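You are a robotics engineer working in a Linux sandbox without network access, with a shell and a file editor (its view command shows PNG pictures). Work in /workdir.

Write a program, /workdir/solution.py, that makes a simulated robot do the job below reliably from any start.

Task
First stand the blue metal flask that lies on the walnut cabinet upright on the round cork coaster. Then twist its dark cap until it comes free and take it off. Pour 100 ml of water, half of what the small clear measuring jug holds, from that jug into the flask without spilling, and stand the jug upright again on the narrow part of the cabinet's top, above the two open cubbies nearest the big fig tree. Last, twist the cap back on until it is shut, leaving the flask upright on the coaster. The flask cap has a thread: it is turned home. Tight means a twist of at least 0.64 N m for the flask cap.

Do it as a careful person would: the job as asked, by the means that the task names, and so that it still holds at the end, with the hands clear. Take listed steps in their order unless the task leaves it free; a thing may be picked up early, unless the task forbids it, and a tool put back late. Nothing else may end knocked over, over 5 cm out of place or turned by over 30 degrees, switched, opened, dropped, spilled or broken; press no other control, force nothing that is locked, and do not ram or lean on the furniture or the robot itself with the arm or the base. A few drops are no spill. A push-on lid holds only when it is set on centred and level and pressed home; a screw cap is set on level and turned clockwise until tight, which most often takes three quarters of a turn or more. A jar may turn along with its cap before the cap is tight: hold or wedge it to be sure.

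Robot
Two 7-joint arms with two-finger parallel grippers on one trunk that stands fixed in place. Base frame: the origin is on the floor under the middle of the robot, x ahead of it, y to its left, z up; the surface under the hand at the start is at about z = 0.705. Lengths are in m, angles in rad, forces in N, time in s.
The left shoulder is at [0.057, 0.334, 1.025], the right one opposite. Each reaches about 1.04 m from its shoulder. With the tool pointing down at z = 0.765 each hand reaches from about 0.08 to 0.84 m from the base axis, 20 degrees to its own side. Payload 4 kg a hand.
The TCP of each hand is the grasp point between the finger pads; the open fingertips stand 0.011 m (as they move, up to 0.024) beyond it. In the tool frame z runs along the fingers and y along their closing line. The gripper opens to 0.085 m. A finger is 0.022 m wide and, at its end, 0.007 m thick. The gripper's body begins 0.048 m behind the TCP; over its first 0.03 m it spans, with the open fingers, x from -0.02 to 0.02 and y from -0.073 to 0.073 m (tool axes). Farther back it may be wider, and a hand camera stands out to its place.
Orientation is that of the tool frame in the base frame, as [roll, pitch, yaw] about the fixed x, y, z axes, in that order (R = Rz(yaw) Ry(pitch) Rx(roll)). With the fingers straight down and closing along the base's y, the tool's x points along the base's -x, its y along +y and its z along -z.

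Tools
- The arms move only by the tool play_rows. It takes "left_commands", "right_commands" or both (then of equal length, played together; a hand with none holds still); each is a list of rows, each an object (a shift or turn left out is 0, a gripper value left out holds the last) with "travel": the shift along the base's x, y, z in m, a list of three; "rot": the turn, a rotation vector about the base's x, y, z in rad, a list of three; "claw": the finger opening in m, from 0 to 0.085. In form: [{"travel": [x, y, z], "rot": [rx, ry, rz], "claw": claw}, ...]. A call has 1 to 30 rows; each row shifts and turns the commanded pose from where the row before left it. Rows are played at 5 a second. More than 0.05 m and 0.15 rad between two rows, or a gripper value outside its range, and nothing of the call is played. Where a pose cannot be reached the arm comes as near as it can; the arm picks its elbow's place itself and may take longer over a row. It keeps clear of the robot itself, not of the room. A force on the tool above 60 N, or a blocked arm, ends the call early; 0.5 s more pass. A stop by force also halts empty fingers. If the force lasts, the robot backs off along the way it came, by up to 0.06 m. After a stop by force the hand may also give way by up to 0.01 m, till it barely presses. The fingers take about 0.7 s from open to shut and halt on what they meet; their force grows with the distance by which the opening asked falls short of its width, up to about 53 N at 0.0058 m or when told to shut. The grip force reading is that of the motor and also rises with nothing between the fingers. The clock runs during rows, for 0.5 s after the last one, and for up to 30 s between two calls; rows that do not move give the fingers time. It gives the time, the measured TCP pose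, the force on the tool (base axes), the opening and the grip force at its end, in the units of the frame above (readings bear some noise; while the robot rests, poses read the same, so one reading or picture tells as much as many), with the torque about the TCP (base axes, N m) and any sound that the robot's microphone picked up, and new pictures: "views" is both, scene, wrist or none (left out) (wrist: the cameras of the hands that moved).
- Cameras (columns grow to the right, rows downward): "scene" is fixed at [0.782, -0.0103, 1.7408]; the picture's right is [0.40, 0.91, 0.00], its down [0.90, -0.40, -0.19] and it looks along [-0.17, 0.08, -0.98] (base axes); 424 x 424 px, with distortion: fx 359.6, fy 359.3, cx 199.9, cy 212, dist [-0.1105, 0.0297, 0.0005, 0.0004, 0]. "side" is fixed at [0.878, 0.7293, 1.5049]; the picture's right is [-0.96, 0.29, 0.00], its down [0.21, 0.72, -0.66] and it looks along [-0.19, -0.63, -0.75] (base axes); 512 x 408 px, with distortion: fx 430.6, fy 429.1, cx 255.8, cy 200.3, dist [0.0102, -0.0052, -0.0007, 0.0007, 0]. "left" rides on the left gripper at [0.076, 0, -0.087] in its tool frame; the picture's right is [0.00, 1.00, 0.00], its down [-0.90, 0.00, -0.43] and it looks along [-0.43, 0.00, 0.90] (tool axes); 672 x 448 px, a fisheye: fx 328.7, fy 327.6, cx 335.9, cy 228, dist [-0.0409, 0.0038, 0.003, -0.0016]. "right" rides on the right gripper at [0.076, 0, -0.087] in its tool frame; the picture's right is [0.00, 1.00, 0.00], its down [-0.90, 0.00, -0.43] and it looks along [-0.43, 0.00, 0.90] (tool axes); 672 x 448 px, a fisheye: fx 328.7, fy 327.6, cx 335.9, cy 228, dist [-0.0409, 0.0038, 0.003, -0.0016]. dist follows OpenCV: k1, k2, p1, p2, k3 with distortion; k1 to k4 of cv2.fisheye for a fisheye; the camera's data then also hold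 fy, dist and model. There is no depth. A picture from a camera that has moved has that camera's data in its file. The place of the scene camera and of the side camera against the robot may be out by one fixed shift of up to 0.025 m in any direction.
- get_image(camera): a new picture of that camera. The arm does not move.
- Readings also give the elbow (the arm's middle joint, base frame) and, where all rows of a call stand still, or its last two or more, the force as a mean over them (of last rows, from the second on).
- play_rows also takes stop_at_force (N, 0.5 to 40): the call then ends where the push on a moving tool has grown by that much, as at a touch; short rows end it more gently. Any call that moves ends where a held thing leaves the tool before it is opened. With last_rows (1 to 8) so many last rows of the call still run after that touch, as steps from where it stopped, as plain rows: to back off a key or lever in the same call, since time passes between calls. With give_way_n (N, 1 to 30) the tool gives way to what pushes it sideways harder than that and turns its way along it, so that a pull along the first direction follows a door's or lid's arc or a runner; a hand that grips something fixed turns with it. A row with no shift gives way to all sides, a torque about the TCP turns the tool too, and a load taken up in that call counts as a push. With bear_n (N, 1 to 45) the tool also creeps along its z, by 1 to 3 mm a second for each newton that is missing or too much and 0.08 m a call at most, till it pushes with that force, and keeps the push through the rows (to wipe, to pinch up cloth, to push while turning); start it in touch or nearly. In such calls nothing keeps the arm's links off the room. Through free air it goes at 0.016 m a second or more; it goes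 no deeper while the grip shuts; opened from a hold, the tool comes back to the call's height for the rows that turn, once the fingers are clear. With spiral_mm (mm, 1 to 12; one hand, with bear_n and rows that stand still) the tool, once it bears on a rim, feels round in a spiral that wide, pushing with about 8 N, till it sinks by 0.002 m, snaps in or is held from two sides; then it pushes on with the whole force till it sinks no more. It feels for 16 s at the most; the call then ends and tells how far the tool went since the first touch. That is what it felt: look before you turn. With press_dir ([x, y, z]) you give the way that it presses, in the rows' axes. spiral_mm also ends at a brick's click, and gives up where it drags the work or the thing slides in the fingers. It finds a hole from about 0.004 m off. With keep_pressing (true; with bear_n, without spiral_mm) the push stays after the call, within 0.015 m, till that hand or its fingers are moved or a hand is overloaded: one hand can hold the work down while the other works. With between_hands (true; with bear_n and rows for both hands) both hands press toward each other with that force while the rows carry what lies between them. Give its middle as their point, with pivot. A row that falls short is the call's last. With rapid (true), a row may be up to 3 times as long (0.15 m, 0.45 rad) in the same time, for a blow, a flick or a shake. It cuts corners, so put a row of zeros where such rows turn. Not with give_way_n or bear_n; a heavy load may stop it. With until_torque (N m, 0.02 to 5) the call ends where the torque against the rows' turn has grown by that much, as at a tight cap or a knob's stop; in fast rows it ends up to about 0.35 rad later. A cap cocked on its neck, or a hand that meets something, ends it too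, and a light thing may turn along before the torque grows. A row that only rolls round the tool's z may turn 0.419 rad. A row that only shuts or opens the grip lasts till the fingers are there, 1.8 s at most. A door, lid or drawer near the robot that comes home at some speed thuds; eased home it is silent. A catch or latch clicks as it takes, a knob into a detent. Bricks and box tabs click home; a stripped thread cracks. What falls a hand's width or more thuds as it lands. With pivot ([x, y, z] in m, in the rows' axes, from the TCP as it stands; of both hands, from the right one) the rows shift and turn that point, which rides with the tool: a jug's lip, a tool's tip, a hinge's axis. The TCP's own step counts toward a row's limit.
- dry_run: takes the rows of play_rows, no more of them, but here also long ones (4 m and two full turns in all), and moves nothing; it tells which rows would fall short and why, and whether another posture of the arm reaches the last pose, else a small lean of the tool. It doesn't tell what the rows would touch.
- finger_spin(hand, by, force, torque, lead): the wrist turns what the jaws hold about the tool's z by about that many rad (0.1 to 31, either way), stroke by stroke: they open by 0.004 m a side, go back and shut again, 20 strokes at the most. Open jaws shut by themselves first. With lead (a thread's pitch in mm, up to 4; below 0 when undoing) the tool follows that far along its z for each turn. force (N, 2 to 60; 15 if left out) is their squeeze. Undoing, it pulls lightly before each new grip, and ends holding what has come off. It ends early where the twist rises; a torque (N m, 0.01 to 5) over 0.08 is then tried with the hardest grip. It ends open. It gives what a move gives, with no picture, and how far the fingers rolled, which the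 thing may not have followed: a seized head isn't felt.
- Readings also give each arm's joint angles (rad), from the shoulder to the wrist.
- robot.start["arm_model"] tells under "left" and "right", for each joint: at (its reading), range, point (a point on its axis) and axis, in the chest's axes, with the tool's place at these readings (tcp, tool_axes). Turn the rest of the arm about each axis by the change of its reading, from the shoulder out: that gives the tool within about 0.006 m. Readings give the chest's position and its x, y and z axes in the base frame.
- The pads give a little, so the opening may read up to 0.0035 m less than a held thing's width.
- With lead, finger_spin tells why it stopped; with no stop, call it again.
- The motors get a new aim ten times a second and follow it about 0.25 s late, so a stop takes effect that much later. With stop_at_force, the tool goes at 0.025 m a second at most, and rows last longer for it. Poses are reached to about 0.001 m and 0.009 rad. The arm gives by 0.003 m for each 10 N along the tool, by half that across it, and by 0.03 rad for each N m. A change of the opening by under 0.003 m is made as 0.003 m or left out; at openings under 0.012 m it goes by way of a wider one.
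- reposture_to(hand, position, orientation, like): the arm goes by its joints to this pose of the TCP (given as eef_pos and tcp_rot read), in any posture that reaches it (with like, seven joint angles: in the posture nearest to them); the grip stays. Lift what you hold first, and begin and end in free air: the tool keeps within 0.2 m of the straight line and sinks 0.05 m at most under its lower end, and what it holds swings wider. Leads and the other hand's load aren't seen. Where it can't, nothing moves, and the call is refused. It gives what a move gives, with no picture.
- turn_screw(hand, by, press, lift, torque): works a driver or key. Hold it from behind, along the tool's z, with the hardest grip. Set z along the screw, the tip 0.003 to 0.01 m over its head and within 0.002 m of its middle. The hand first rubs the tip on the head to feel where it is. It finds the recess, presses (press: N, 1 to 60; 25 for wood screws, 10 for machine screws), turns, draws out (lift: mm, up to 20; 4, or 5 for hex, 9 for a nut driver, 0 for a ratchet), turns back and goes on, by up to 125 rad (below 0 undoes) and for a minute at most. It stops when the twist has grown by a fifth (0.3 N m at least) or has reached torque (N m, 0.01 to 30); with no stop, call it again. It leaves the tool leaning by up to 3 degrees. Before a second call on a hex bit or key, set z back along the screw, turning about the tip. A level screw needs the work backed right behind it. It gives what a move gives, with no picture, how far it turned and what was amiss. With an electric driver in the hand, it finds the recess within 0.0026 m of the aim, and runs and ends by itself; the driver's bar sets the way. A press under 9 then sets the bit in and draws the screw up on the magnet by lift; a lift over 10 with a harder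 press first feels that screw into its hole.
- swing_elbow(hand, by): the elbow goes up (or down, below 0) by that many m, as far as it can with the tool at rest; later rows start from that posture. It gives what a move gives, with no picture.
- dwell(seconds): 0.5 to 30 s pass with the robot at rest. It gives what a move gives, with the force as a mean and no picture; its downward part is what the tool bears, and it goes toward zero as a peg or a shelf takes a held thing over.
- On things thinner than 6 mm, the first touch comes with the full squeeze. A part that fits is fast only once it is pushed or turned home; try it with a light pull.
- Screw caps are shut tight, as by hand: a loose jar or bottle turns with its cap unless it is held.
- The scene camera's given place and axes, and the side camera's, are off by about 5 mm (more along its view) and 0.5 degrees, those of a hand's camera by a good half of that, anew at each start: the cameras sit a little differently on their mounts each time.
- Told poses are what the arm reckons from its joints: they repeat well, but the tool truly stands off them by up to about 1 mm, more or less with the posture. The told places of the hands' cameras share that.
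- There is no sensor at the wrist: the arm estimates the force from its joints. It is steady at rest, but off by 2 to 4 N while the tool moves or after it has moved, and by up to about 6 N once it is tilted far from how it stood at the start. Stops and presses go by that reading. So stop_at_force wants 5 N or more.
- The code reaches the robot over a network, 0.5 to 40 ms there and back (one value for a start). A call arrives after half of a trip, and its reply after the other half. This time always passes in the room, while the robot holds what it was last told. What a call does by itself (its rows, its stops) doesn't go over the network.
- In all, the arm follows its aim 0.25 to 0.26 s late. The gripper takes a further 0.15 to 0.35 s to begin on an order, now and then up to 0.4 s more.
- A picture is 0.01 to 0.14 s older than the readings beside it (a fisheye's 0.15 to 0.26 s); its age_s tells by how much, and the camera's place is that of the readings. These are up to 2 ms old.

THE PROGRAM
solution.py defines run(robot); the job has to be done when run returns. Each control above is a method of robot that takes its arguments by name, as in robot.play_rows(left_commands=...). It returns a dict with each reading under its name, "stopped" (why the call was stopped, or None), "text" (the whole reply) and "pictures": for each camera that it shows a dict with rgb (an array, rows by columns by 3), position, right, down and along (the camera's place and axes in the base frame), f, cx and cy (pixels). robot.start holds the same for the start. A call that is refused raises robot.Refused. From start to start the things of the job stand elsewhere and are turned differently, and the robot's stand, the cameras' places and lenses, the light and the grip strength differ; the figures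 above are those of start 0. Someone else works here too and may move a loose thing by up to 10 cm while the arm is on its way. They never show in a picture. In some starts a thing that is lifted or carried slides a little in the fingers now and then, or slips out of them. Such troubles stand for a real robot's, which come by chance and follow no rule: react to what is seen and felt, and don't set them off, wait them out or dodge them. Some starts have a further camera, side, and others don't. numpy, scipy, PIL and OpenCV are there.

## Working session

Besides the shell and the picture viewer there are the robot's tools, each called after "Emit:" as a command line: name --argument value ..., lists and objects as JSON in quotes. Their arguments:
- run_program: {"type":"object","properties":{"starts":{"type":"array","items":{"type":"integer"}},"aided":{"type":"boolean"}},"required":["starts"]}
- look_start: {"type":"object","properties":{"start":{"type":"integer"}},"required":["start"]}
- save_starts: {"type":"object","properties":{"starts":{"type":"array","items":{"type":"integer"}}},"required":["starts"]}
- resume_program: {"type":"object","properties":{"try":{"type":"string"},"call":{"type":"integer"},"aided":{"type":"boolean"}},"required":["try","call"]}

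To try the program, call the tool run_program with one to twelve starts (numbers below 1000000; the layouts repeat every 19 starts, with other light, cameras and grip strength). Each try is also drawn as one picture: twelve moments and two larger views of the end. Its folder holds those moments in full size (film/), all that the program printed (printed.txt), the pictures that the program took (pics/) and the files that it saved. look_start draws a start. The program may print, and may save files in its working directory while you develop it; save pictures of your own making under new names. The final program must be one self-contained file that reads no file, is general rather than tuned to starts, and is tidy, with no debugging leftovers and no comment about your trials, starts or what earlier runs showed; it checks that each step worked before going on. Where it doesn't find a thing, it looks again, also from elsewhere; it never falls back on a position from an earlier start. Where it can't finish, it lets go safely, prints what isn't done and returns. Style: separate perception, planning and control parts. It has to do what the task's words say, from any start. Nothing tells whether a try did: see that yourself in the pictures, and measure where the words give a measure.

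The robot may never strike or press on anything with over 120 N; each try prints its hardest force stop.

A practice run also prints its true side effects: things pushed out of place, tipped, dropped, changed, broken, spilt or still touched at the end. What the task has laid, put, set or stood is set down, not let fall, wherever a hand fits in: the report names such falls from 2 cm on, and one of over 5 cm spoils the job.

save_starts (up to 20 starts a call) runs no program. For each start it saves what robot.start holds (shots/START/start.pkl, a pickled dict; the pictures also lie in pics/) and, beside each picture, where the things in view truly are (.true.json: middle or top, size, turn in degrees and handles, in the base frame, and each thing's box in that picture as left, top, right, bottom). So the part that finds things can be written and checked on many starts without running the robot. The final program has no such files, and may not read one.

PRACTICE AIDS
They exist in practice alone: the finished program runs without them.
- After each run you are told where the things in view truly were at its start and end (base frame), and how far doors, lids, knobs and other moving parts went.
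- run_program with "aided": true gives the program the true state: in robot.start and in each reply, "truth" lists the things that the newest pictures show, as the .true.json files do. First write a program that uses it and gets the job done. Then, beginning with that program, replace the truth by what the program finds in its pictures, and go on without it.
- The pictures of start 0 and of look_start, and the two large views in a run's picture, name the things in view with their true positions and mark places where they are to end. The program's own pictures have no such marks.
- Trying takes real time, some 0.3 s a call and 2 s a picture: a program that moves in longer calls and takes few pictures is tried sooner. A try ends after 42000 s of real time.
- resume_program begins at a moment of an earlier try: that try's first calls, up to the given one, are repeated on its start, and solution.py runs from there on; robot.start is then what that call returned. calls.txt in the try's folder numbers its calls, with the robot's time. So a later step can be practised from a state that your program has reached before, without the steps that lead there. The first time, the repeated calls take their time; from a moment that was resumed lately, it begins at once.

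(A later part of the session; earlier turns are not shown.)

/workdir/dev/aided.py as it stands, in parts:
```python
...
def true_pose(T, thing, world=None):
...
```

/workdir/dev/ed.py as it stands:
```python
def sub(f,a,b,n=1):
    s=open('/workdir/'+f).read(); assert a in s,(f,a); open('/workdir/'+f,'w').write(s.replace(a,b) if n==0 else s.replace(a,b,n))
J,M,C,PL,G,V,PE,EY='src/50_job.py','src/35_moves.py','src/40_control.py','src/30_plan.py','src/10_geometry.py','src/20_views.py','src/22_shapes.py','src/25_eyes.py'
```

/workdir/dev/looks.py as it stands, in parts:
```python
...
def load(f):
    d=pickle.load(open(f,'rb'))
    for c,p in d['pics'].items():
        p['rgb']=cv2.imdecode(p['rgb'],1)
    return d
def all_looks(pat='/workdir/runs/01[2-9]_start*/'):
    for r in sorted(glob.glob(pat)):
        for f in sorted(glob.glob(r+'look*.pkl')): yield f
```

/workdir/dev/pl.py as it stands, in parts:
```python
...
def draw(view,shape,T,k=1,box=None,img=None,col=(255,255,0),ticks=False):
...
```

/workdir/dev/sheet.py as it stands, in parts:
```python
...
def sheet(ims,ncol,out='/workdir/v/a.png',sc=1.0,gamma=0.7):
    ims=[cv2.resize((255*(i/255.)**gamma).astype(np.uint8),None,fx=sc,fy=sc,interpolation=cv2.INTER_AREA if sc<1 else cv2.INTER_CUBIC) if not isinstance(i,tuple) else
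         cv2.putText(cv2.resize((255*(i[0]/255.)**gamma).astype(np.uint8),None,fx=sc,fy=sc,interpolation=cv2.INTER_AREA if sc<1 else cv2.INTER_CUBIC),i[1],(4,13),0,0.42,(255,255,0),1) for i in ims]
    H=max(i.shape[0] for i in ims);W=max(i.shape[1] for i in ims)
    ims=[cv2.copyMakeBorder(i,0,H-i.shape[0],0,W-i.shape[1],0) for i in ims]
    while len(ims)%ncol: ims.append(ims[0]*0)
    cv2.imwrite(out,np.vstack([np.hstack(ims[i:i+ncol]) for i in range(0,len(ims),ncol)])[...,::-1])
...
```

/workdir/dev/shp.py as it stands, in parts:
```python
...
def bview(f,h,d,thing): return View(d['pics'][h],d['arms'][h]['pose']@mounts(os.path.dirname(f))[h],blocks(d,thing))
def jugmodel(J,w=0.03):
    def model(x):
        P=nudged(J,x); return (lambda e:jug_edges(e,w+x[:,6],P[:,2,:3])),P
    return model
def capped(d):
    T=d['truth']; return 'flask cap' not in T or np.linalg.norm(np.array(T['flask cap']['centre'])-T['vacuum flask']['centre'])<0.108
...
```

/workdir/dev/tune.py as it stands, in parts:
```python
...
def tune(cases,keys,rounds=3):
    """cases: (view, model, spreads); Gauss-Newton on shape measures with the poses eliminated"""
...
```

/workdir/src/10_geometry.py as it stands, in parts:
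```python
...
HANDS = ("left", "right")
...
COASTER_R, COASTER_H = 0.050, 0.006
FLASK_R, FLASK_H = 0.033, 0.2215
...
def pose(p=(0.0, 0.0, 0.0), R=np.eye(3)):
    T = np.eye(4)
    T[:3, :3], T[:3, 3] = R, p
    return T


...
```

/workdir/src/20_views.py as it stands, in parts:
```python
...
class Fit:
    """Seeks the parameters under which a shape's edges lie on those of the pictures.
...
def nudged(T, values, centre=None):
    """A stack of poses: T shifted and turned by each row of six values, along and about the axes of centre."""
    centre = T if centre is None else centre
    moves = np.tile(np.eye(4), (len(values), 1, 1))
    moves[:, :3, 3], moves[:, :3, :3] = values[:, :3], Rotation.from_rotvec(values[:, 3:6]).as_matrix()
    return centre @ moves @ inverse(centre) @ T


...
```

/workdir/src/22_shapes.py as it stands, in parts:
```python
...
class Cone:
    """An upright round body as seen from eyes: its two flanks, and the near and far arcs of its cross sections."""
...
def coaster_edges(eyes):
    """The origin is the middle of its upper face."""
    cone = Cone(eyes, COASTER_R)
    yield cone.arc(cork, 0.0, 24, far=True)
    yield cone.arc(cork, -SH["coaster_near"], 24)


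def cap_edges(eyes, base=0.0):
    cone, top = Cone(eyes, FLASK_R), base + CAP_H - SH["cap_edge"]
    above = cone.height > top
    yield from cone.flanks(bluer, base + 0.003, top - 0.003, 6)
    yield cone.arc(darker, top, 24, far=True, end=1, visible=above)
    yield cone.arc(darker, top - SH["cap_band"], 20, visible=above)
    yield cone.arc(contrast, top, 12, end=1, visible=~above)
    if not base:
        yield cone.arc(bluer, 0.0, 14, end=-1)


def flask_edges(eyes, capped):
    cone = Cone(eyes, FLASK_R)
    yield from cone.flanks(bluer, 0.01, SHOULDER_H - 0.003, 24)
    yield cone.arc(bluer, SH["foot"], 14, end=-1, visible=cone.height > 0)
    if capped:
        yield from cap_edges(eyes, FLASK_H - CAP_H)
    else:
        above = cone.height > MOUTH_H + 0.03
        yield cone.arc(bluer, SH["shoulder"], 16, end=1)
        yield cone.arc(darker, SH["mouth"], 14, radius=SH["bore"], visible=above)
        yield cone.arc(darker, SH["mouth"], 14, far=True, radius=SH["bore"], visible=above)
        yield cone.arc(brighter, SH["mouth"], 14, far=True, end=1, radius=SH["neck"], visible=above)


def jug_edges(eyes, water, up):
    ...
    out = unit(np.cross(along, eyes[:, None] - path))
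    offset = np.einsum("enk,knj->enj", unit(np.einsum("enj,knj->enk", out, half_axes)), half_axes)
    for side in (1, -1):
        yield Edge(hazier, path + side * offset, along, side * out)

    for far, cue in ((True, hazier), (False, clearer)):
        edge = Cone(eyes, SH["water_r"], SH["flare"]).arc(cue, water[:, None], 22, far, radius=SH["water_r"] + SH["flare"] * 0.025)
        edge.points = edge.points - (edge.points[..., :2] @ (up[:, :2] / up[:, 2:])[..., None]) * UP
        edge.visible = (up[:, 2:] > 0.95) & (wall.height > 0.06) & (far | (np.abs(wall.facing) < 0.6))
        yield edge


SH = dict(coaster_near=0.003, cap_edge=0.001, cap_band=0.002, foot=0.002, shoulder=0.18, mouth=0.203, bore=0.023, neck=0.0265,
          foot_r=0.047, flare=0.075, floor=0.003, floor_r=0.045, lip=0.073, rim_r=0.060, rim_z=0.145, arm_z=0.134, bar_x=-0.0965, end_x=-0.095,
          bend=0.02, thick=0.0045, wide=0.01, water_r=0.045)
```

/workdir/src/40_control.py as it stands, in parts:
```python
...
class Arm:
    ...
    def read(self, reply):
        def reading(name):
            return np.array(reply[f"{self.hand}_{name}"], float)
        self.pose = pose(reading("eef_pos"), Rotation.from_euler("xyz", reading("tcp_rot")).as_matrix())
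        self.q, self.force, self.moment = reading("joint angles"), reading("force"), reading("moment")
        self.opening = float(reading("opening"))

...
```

View /workdir/v/a.png

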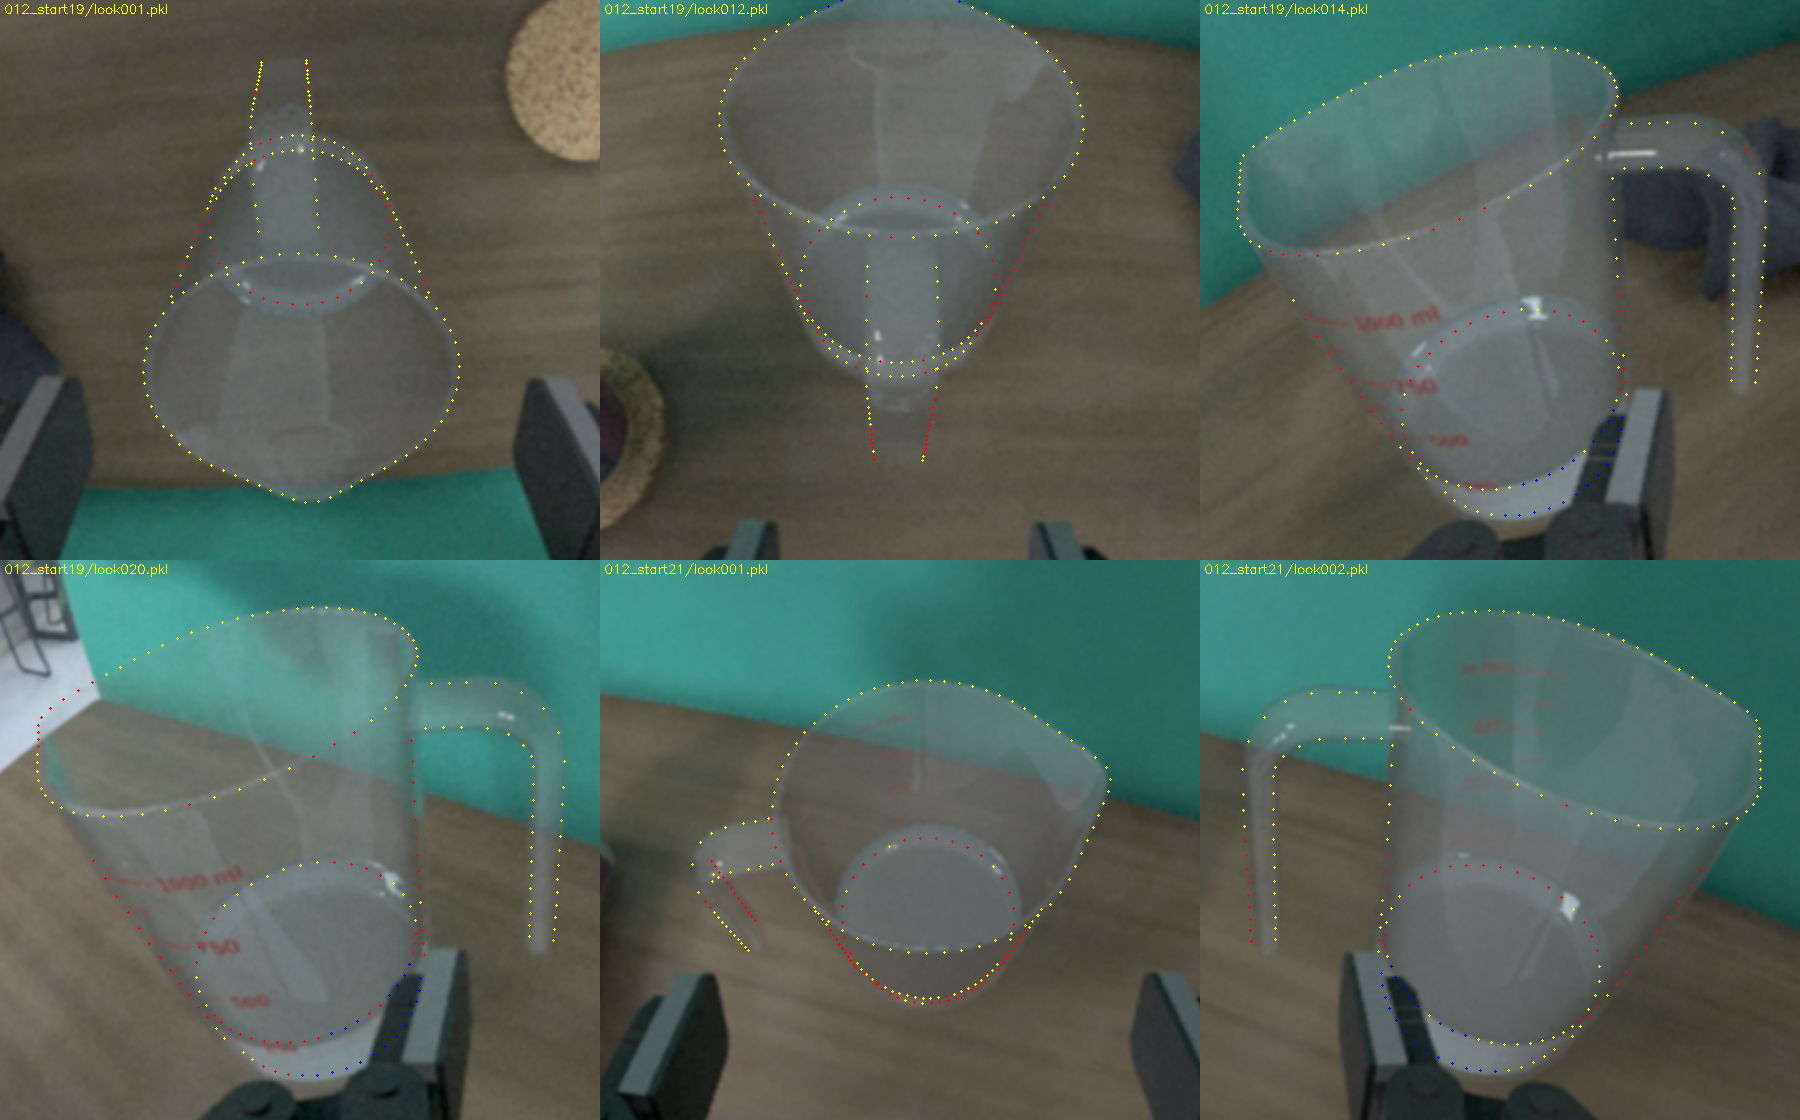

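```bash
cd /workdir/dev && sed -i '/F.found/d' tune.py && time python3 tune.py
```

```text
77
0.512 {'foot_r': 0.0471, 'floor': 0.0028, 'floor_r': 0.0469, 'lip': 0.073, 'rim_r': 0.0603, 'rim_z': 0.1451, 'arm_z': 0.134, 'bar_x': -0.0965, 'end_x': -0.0943, 'bend': 0.0191, 'thick': 0.0043, 'wide': 0.0107, 'water_r': 0.048}
0.547 {'foot_r': 0.0471, 'floor': 0.0031, 'floor_r': 0.0478, 'lip': 0.073, 'rim_r': 0.0603, 'rim_z': 0.1451, 'arm_z': 0.134, 'bar_x': -0.0963, 'end_x': -0.0939, 'bend': 0.0185, 'thick': 0.0041, 'wide': 0.011, 'water_r': 0.0479}
0.556 {'foot_r': 0.047, 'floor': 0.0034, 'floor_r': 0.0482, 'lip': 0.0729, 'rim_r': 0.0603, 'rim_z': 0.1451, 'arm_z': 0.134, 'bar_x': -0.0962, 'end_x': -0.0936, 'bend': 0.0181, 'thick': 0.004, 'wide': 0.0111, 'water_r': 0.0478}
0.557 {'foot_r': 0.0469, 'floor': 0.0036, 'floor_r': 0.0484, 'lip': 0.0729, 'rim_r': 0.0603, 'rim_z': 0.1451, 'arm_z': 0.1341, 'bar_x': -0.0961, 'end_x': -0.0935, 'bend': 0.0178, 'thick': 0.004, 'wide': 0.0112, 'water_r': 0.0478}
0.558 {'foot_r': 0.0468, 'floor': 0.0037, 'floor_r': 0.0484, 'lip': 0.0729, 'rim_r': 0.0603, 'rim_z': 0.1451, 'arm_z': 0.1341, 'bar_x': -0.096, 'end_x': -0.0934, 'bend': 0.0176, 'thick': 0.004, 'wide': 0.0112, 'water_r': 0.0477}
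0.559 {'foot_r': 0.0466, 'floor': 0.0038, 'floor_r': 0.0485, 'lip': 0.073, 'rim_r': 0.0603, 'rim_z': 0.1451, 'arm_z': 0.1341, 'bar_x': -0.096, 'end_x': -0.0934, 'bend': 0.0175, 'thick': 0.0039, 'wide': 0.0112, 'water_r': 0.0477}
real	0m35.801s
user	1m6.251s
sys	0m0.548s
```

View /workdir/v/a.png

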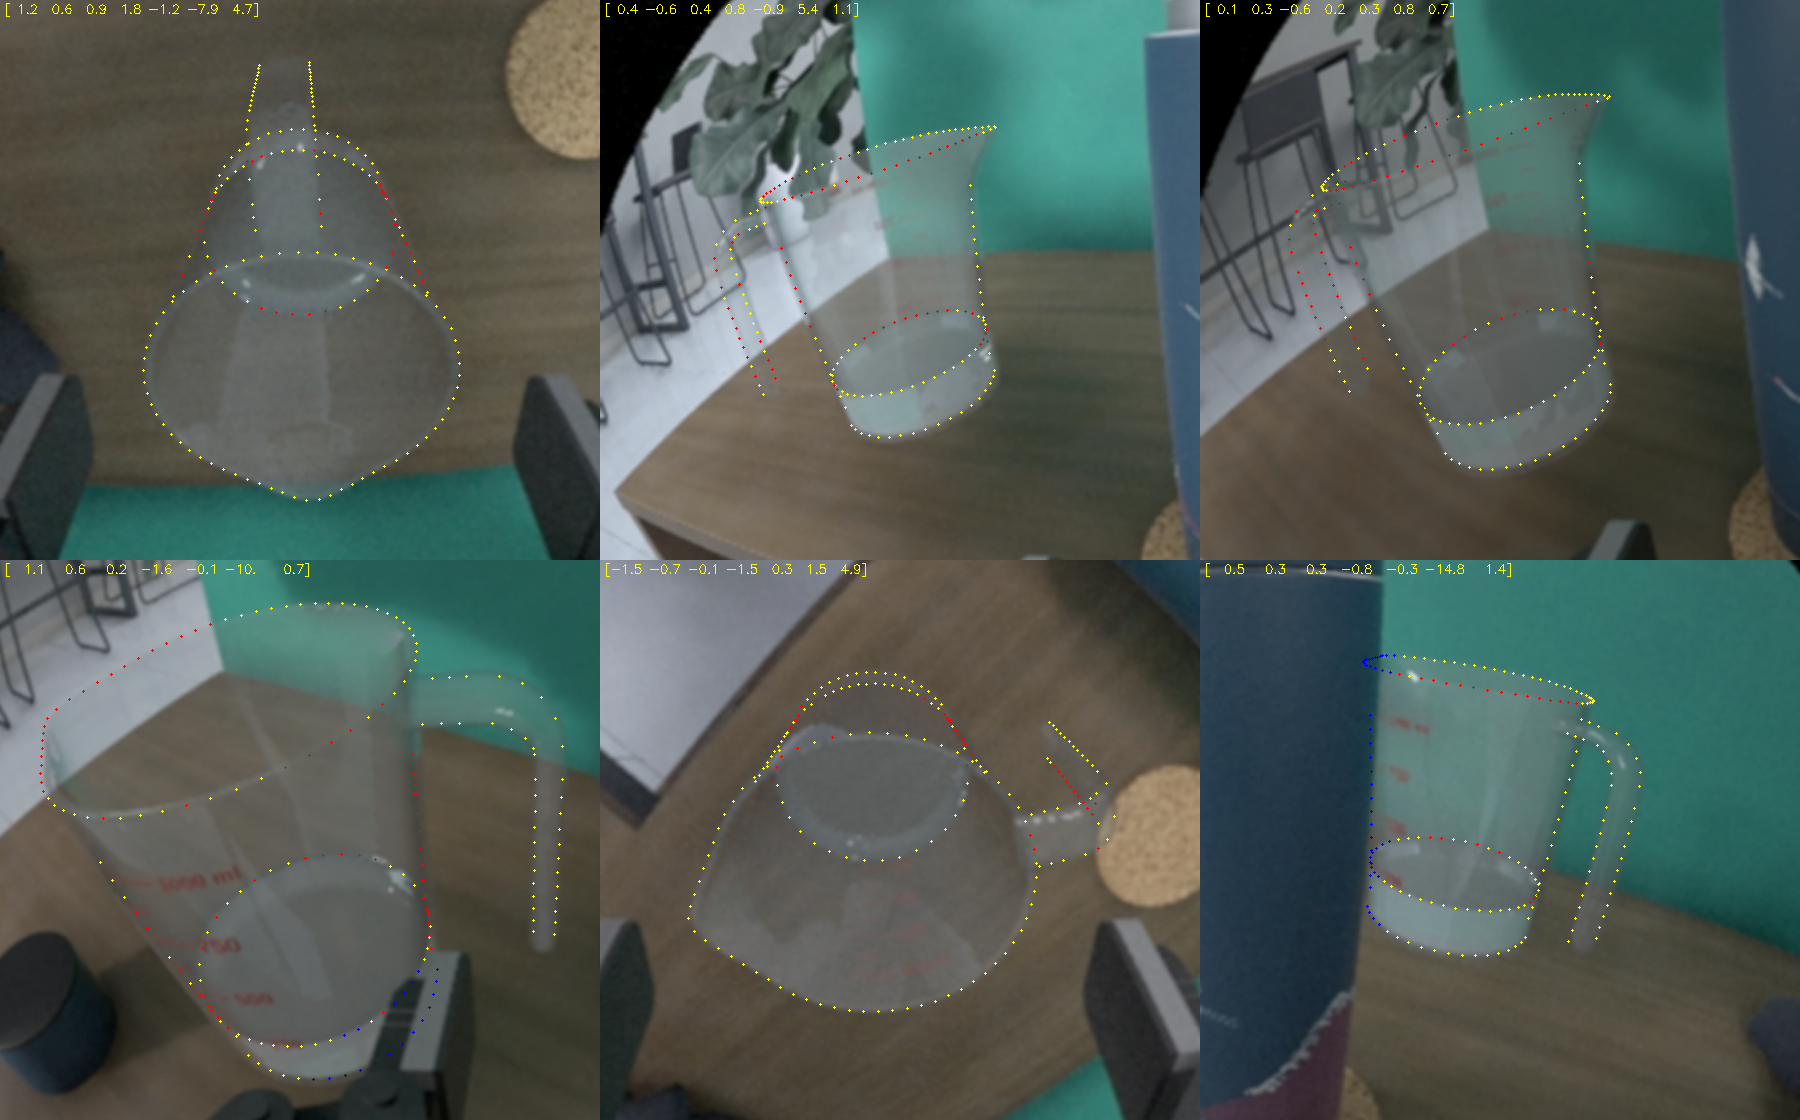

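```bash
cd /workdir/dev && python3 - <<'E'
import sys
from ed import *
s=open('/workdir/'+PE).read(); i=s.index('SH = dict')
open('/workdir/'+PE,'w').write(s[:i]+'''SH = dict(coaster_near=0.003, cap_edge=0.001, cap_band=0.002, foot=0.002, shoulder=0.18, mouth=0.203, bore=0.023, neck=0.0265,
          foot_r=0.050, flare=0.06, floor=0.0038, floor_r=0.0485, lip=0.073, rim_r=0.0603, rim_z=0.145, arm_z=0.134, bar_x=-0.096, end_x=-0.0934,
          bend=0.0175, thick=0.004, wide=0.0112, water_r=0.0481, R=0.033, CR=0.033, KR=0.05)
''')
sub(PE,"(far | (np.abs(wall.facing) < 0.6))","(far | (wall.height < 0.03 + 1.2 * np.hypot(eyes[:, :1], eyes[:, 1:2])))")
sub(PE,"cone, top = Cone(eyes, FLASK_R)","cone, top = Cone(eyes, SH['CR'])")
sub(PE,"cone = Cone(eyes, FLASK_R)","cone = Cone(eyes, SH['R'])")
sub(PE,"Cone(eyes, COASTER_R)","Cone(eyes, SH['KR'])")
E
cat > tune2.py <<'E'
from tune import *
cases={k:[] for k in('jug','flask','cap','coaster')}
def simple(sh,T): return lambda x:(sh,nudged(T,x))
for f in all_looks():
    d=load(f); held=[a['grip'][0] for a in d['arms'].values() if a['grip']]
    if d['tag']=='start': continue
    for h in d['pics']:
        if h not in HANDS: continue
        for th in cases:
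            if th in held and not (th=='flask' and d['truth']['vacuum flask']['tilt']<2): continue
            if th=='cap' and (capped(d) or d['truth']['flask cap']['centre'][2]>0.73): continue
            T=true_pose(d['truth'],th); T=pose(T) if th=='coaster' else T; v=bview(f,h,d,th)
            if np.linalg.norm(T[:3,3]-v.place[:3,3])>0.5: continue
            m=jugmodel(T) if th=='jug' else simple(dict(flask=functools.partial(flask_edges,capped=capped(d)),cap=cap_edges,coaster=coaster_edges)[th],T)
            sp=[.002,.002,.001,.003,.003,.02,.004] if th=='jug' else [.0015,.0015,.001,.005,.005,1e-6]
            if Fit([v],m,sp,()).count>dict(jug=140,flask=60,cap=50,coaster=25)[th]: cases[th].append((v,m,sp))
print({k:len(v) for k,v in cases.items()})
tune(cases['jug'],['foot_r','water_r'],3)
tune(cases['coaster'],['coaster_near','KR'],3)
tune(cases['flask']+cases['cap'],['cap_edge','cap_band','foot','shoulder','mouth','bore','neck','R','CR'],5)
ims=[]
for th,n in(('flask',9),('cap',2),('coaster',1)):
  for v,m,sp in cases[th][::len(cases[th])//n][:n]:
      F=Fit([v],m,sp); ims.append((draw(v,F.model(F.values[None])[0],F.pose,2,(440,600)),'%s %.2f'%((F.values*1000).round(1)[:5],F.score)))
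sheet(ims,4)
E
time python3 tune2.py
```

```text
{'jug': 101, 'flask': 150, 'cap': 11, 'coaster': 140}
0.586 {'foot_r': 0.0499, 'water_r': 0.048}
0.584 {'foot_r': 0.0498, 'water_r': 0.048}
0.583 {'foot_r': 0.0497, 'water_r': 0.0479}
0.587 {'coaster_near': 0.0017, 'KR': 0.0497}
0.613 {'coaster_near': 0.0014, 'KR': 0.0497}
0.613 {'coaster_near': 0.0014, 'KR': 0.0497}
0.600 {'cap_edge': 0.0005, 'cap_band': 0.0022, 'foot': 0.0051, 'shoulder': 0.1797, 'mouth': 0.2025, 'bore': 0.0232, 'neck': 0.0271, 'R': 0.0328, 'CR': 0.0325}
0.623 {'cap_edge': 0.0003, 'cap_band': 0.0023, 'foot': 0.0081, 'shoulder': 0.1797, 'mouth': 0.2024, 'bore': 0.0232, 'neck': 0.0272, 'R': 0.0327, 'CR': 0.0324}
0.651 {'cap_edge': 0.0003, 'cap_band': 0.0023, 'foot': 0.0092, 'shoulder': 0.1795, 'mouth': 0.2023, 'bore': 0.0233, 'neck': 0.0272, 'R': 0.0327, 'CR': 0.0324}
0.655 {'cap_edge': 0.0003, 'cap_band': 0.0023, 'foot': 0.0093, 'shoulder': 0.1795, 'mouth': 0.2022, 'bore': 0.0233, 'neck': 0.0272, 'R': 0.0327, 'CR': 0.0324}
0.656 {'cap_edge': 0.0003, 'cap_band': 0.0023, 'foot': 0.0093, 'shoulder': 0.1795, 'mouth': 0.2022, 'bore': 0.0233, 'neck': 0.0272, 'R': 0.0327, 'CR': 0.0324}
real	1m6.739s
user	1m52.551s
sys	0m1.834s
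```

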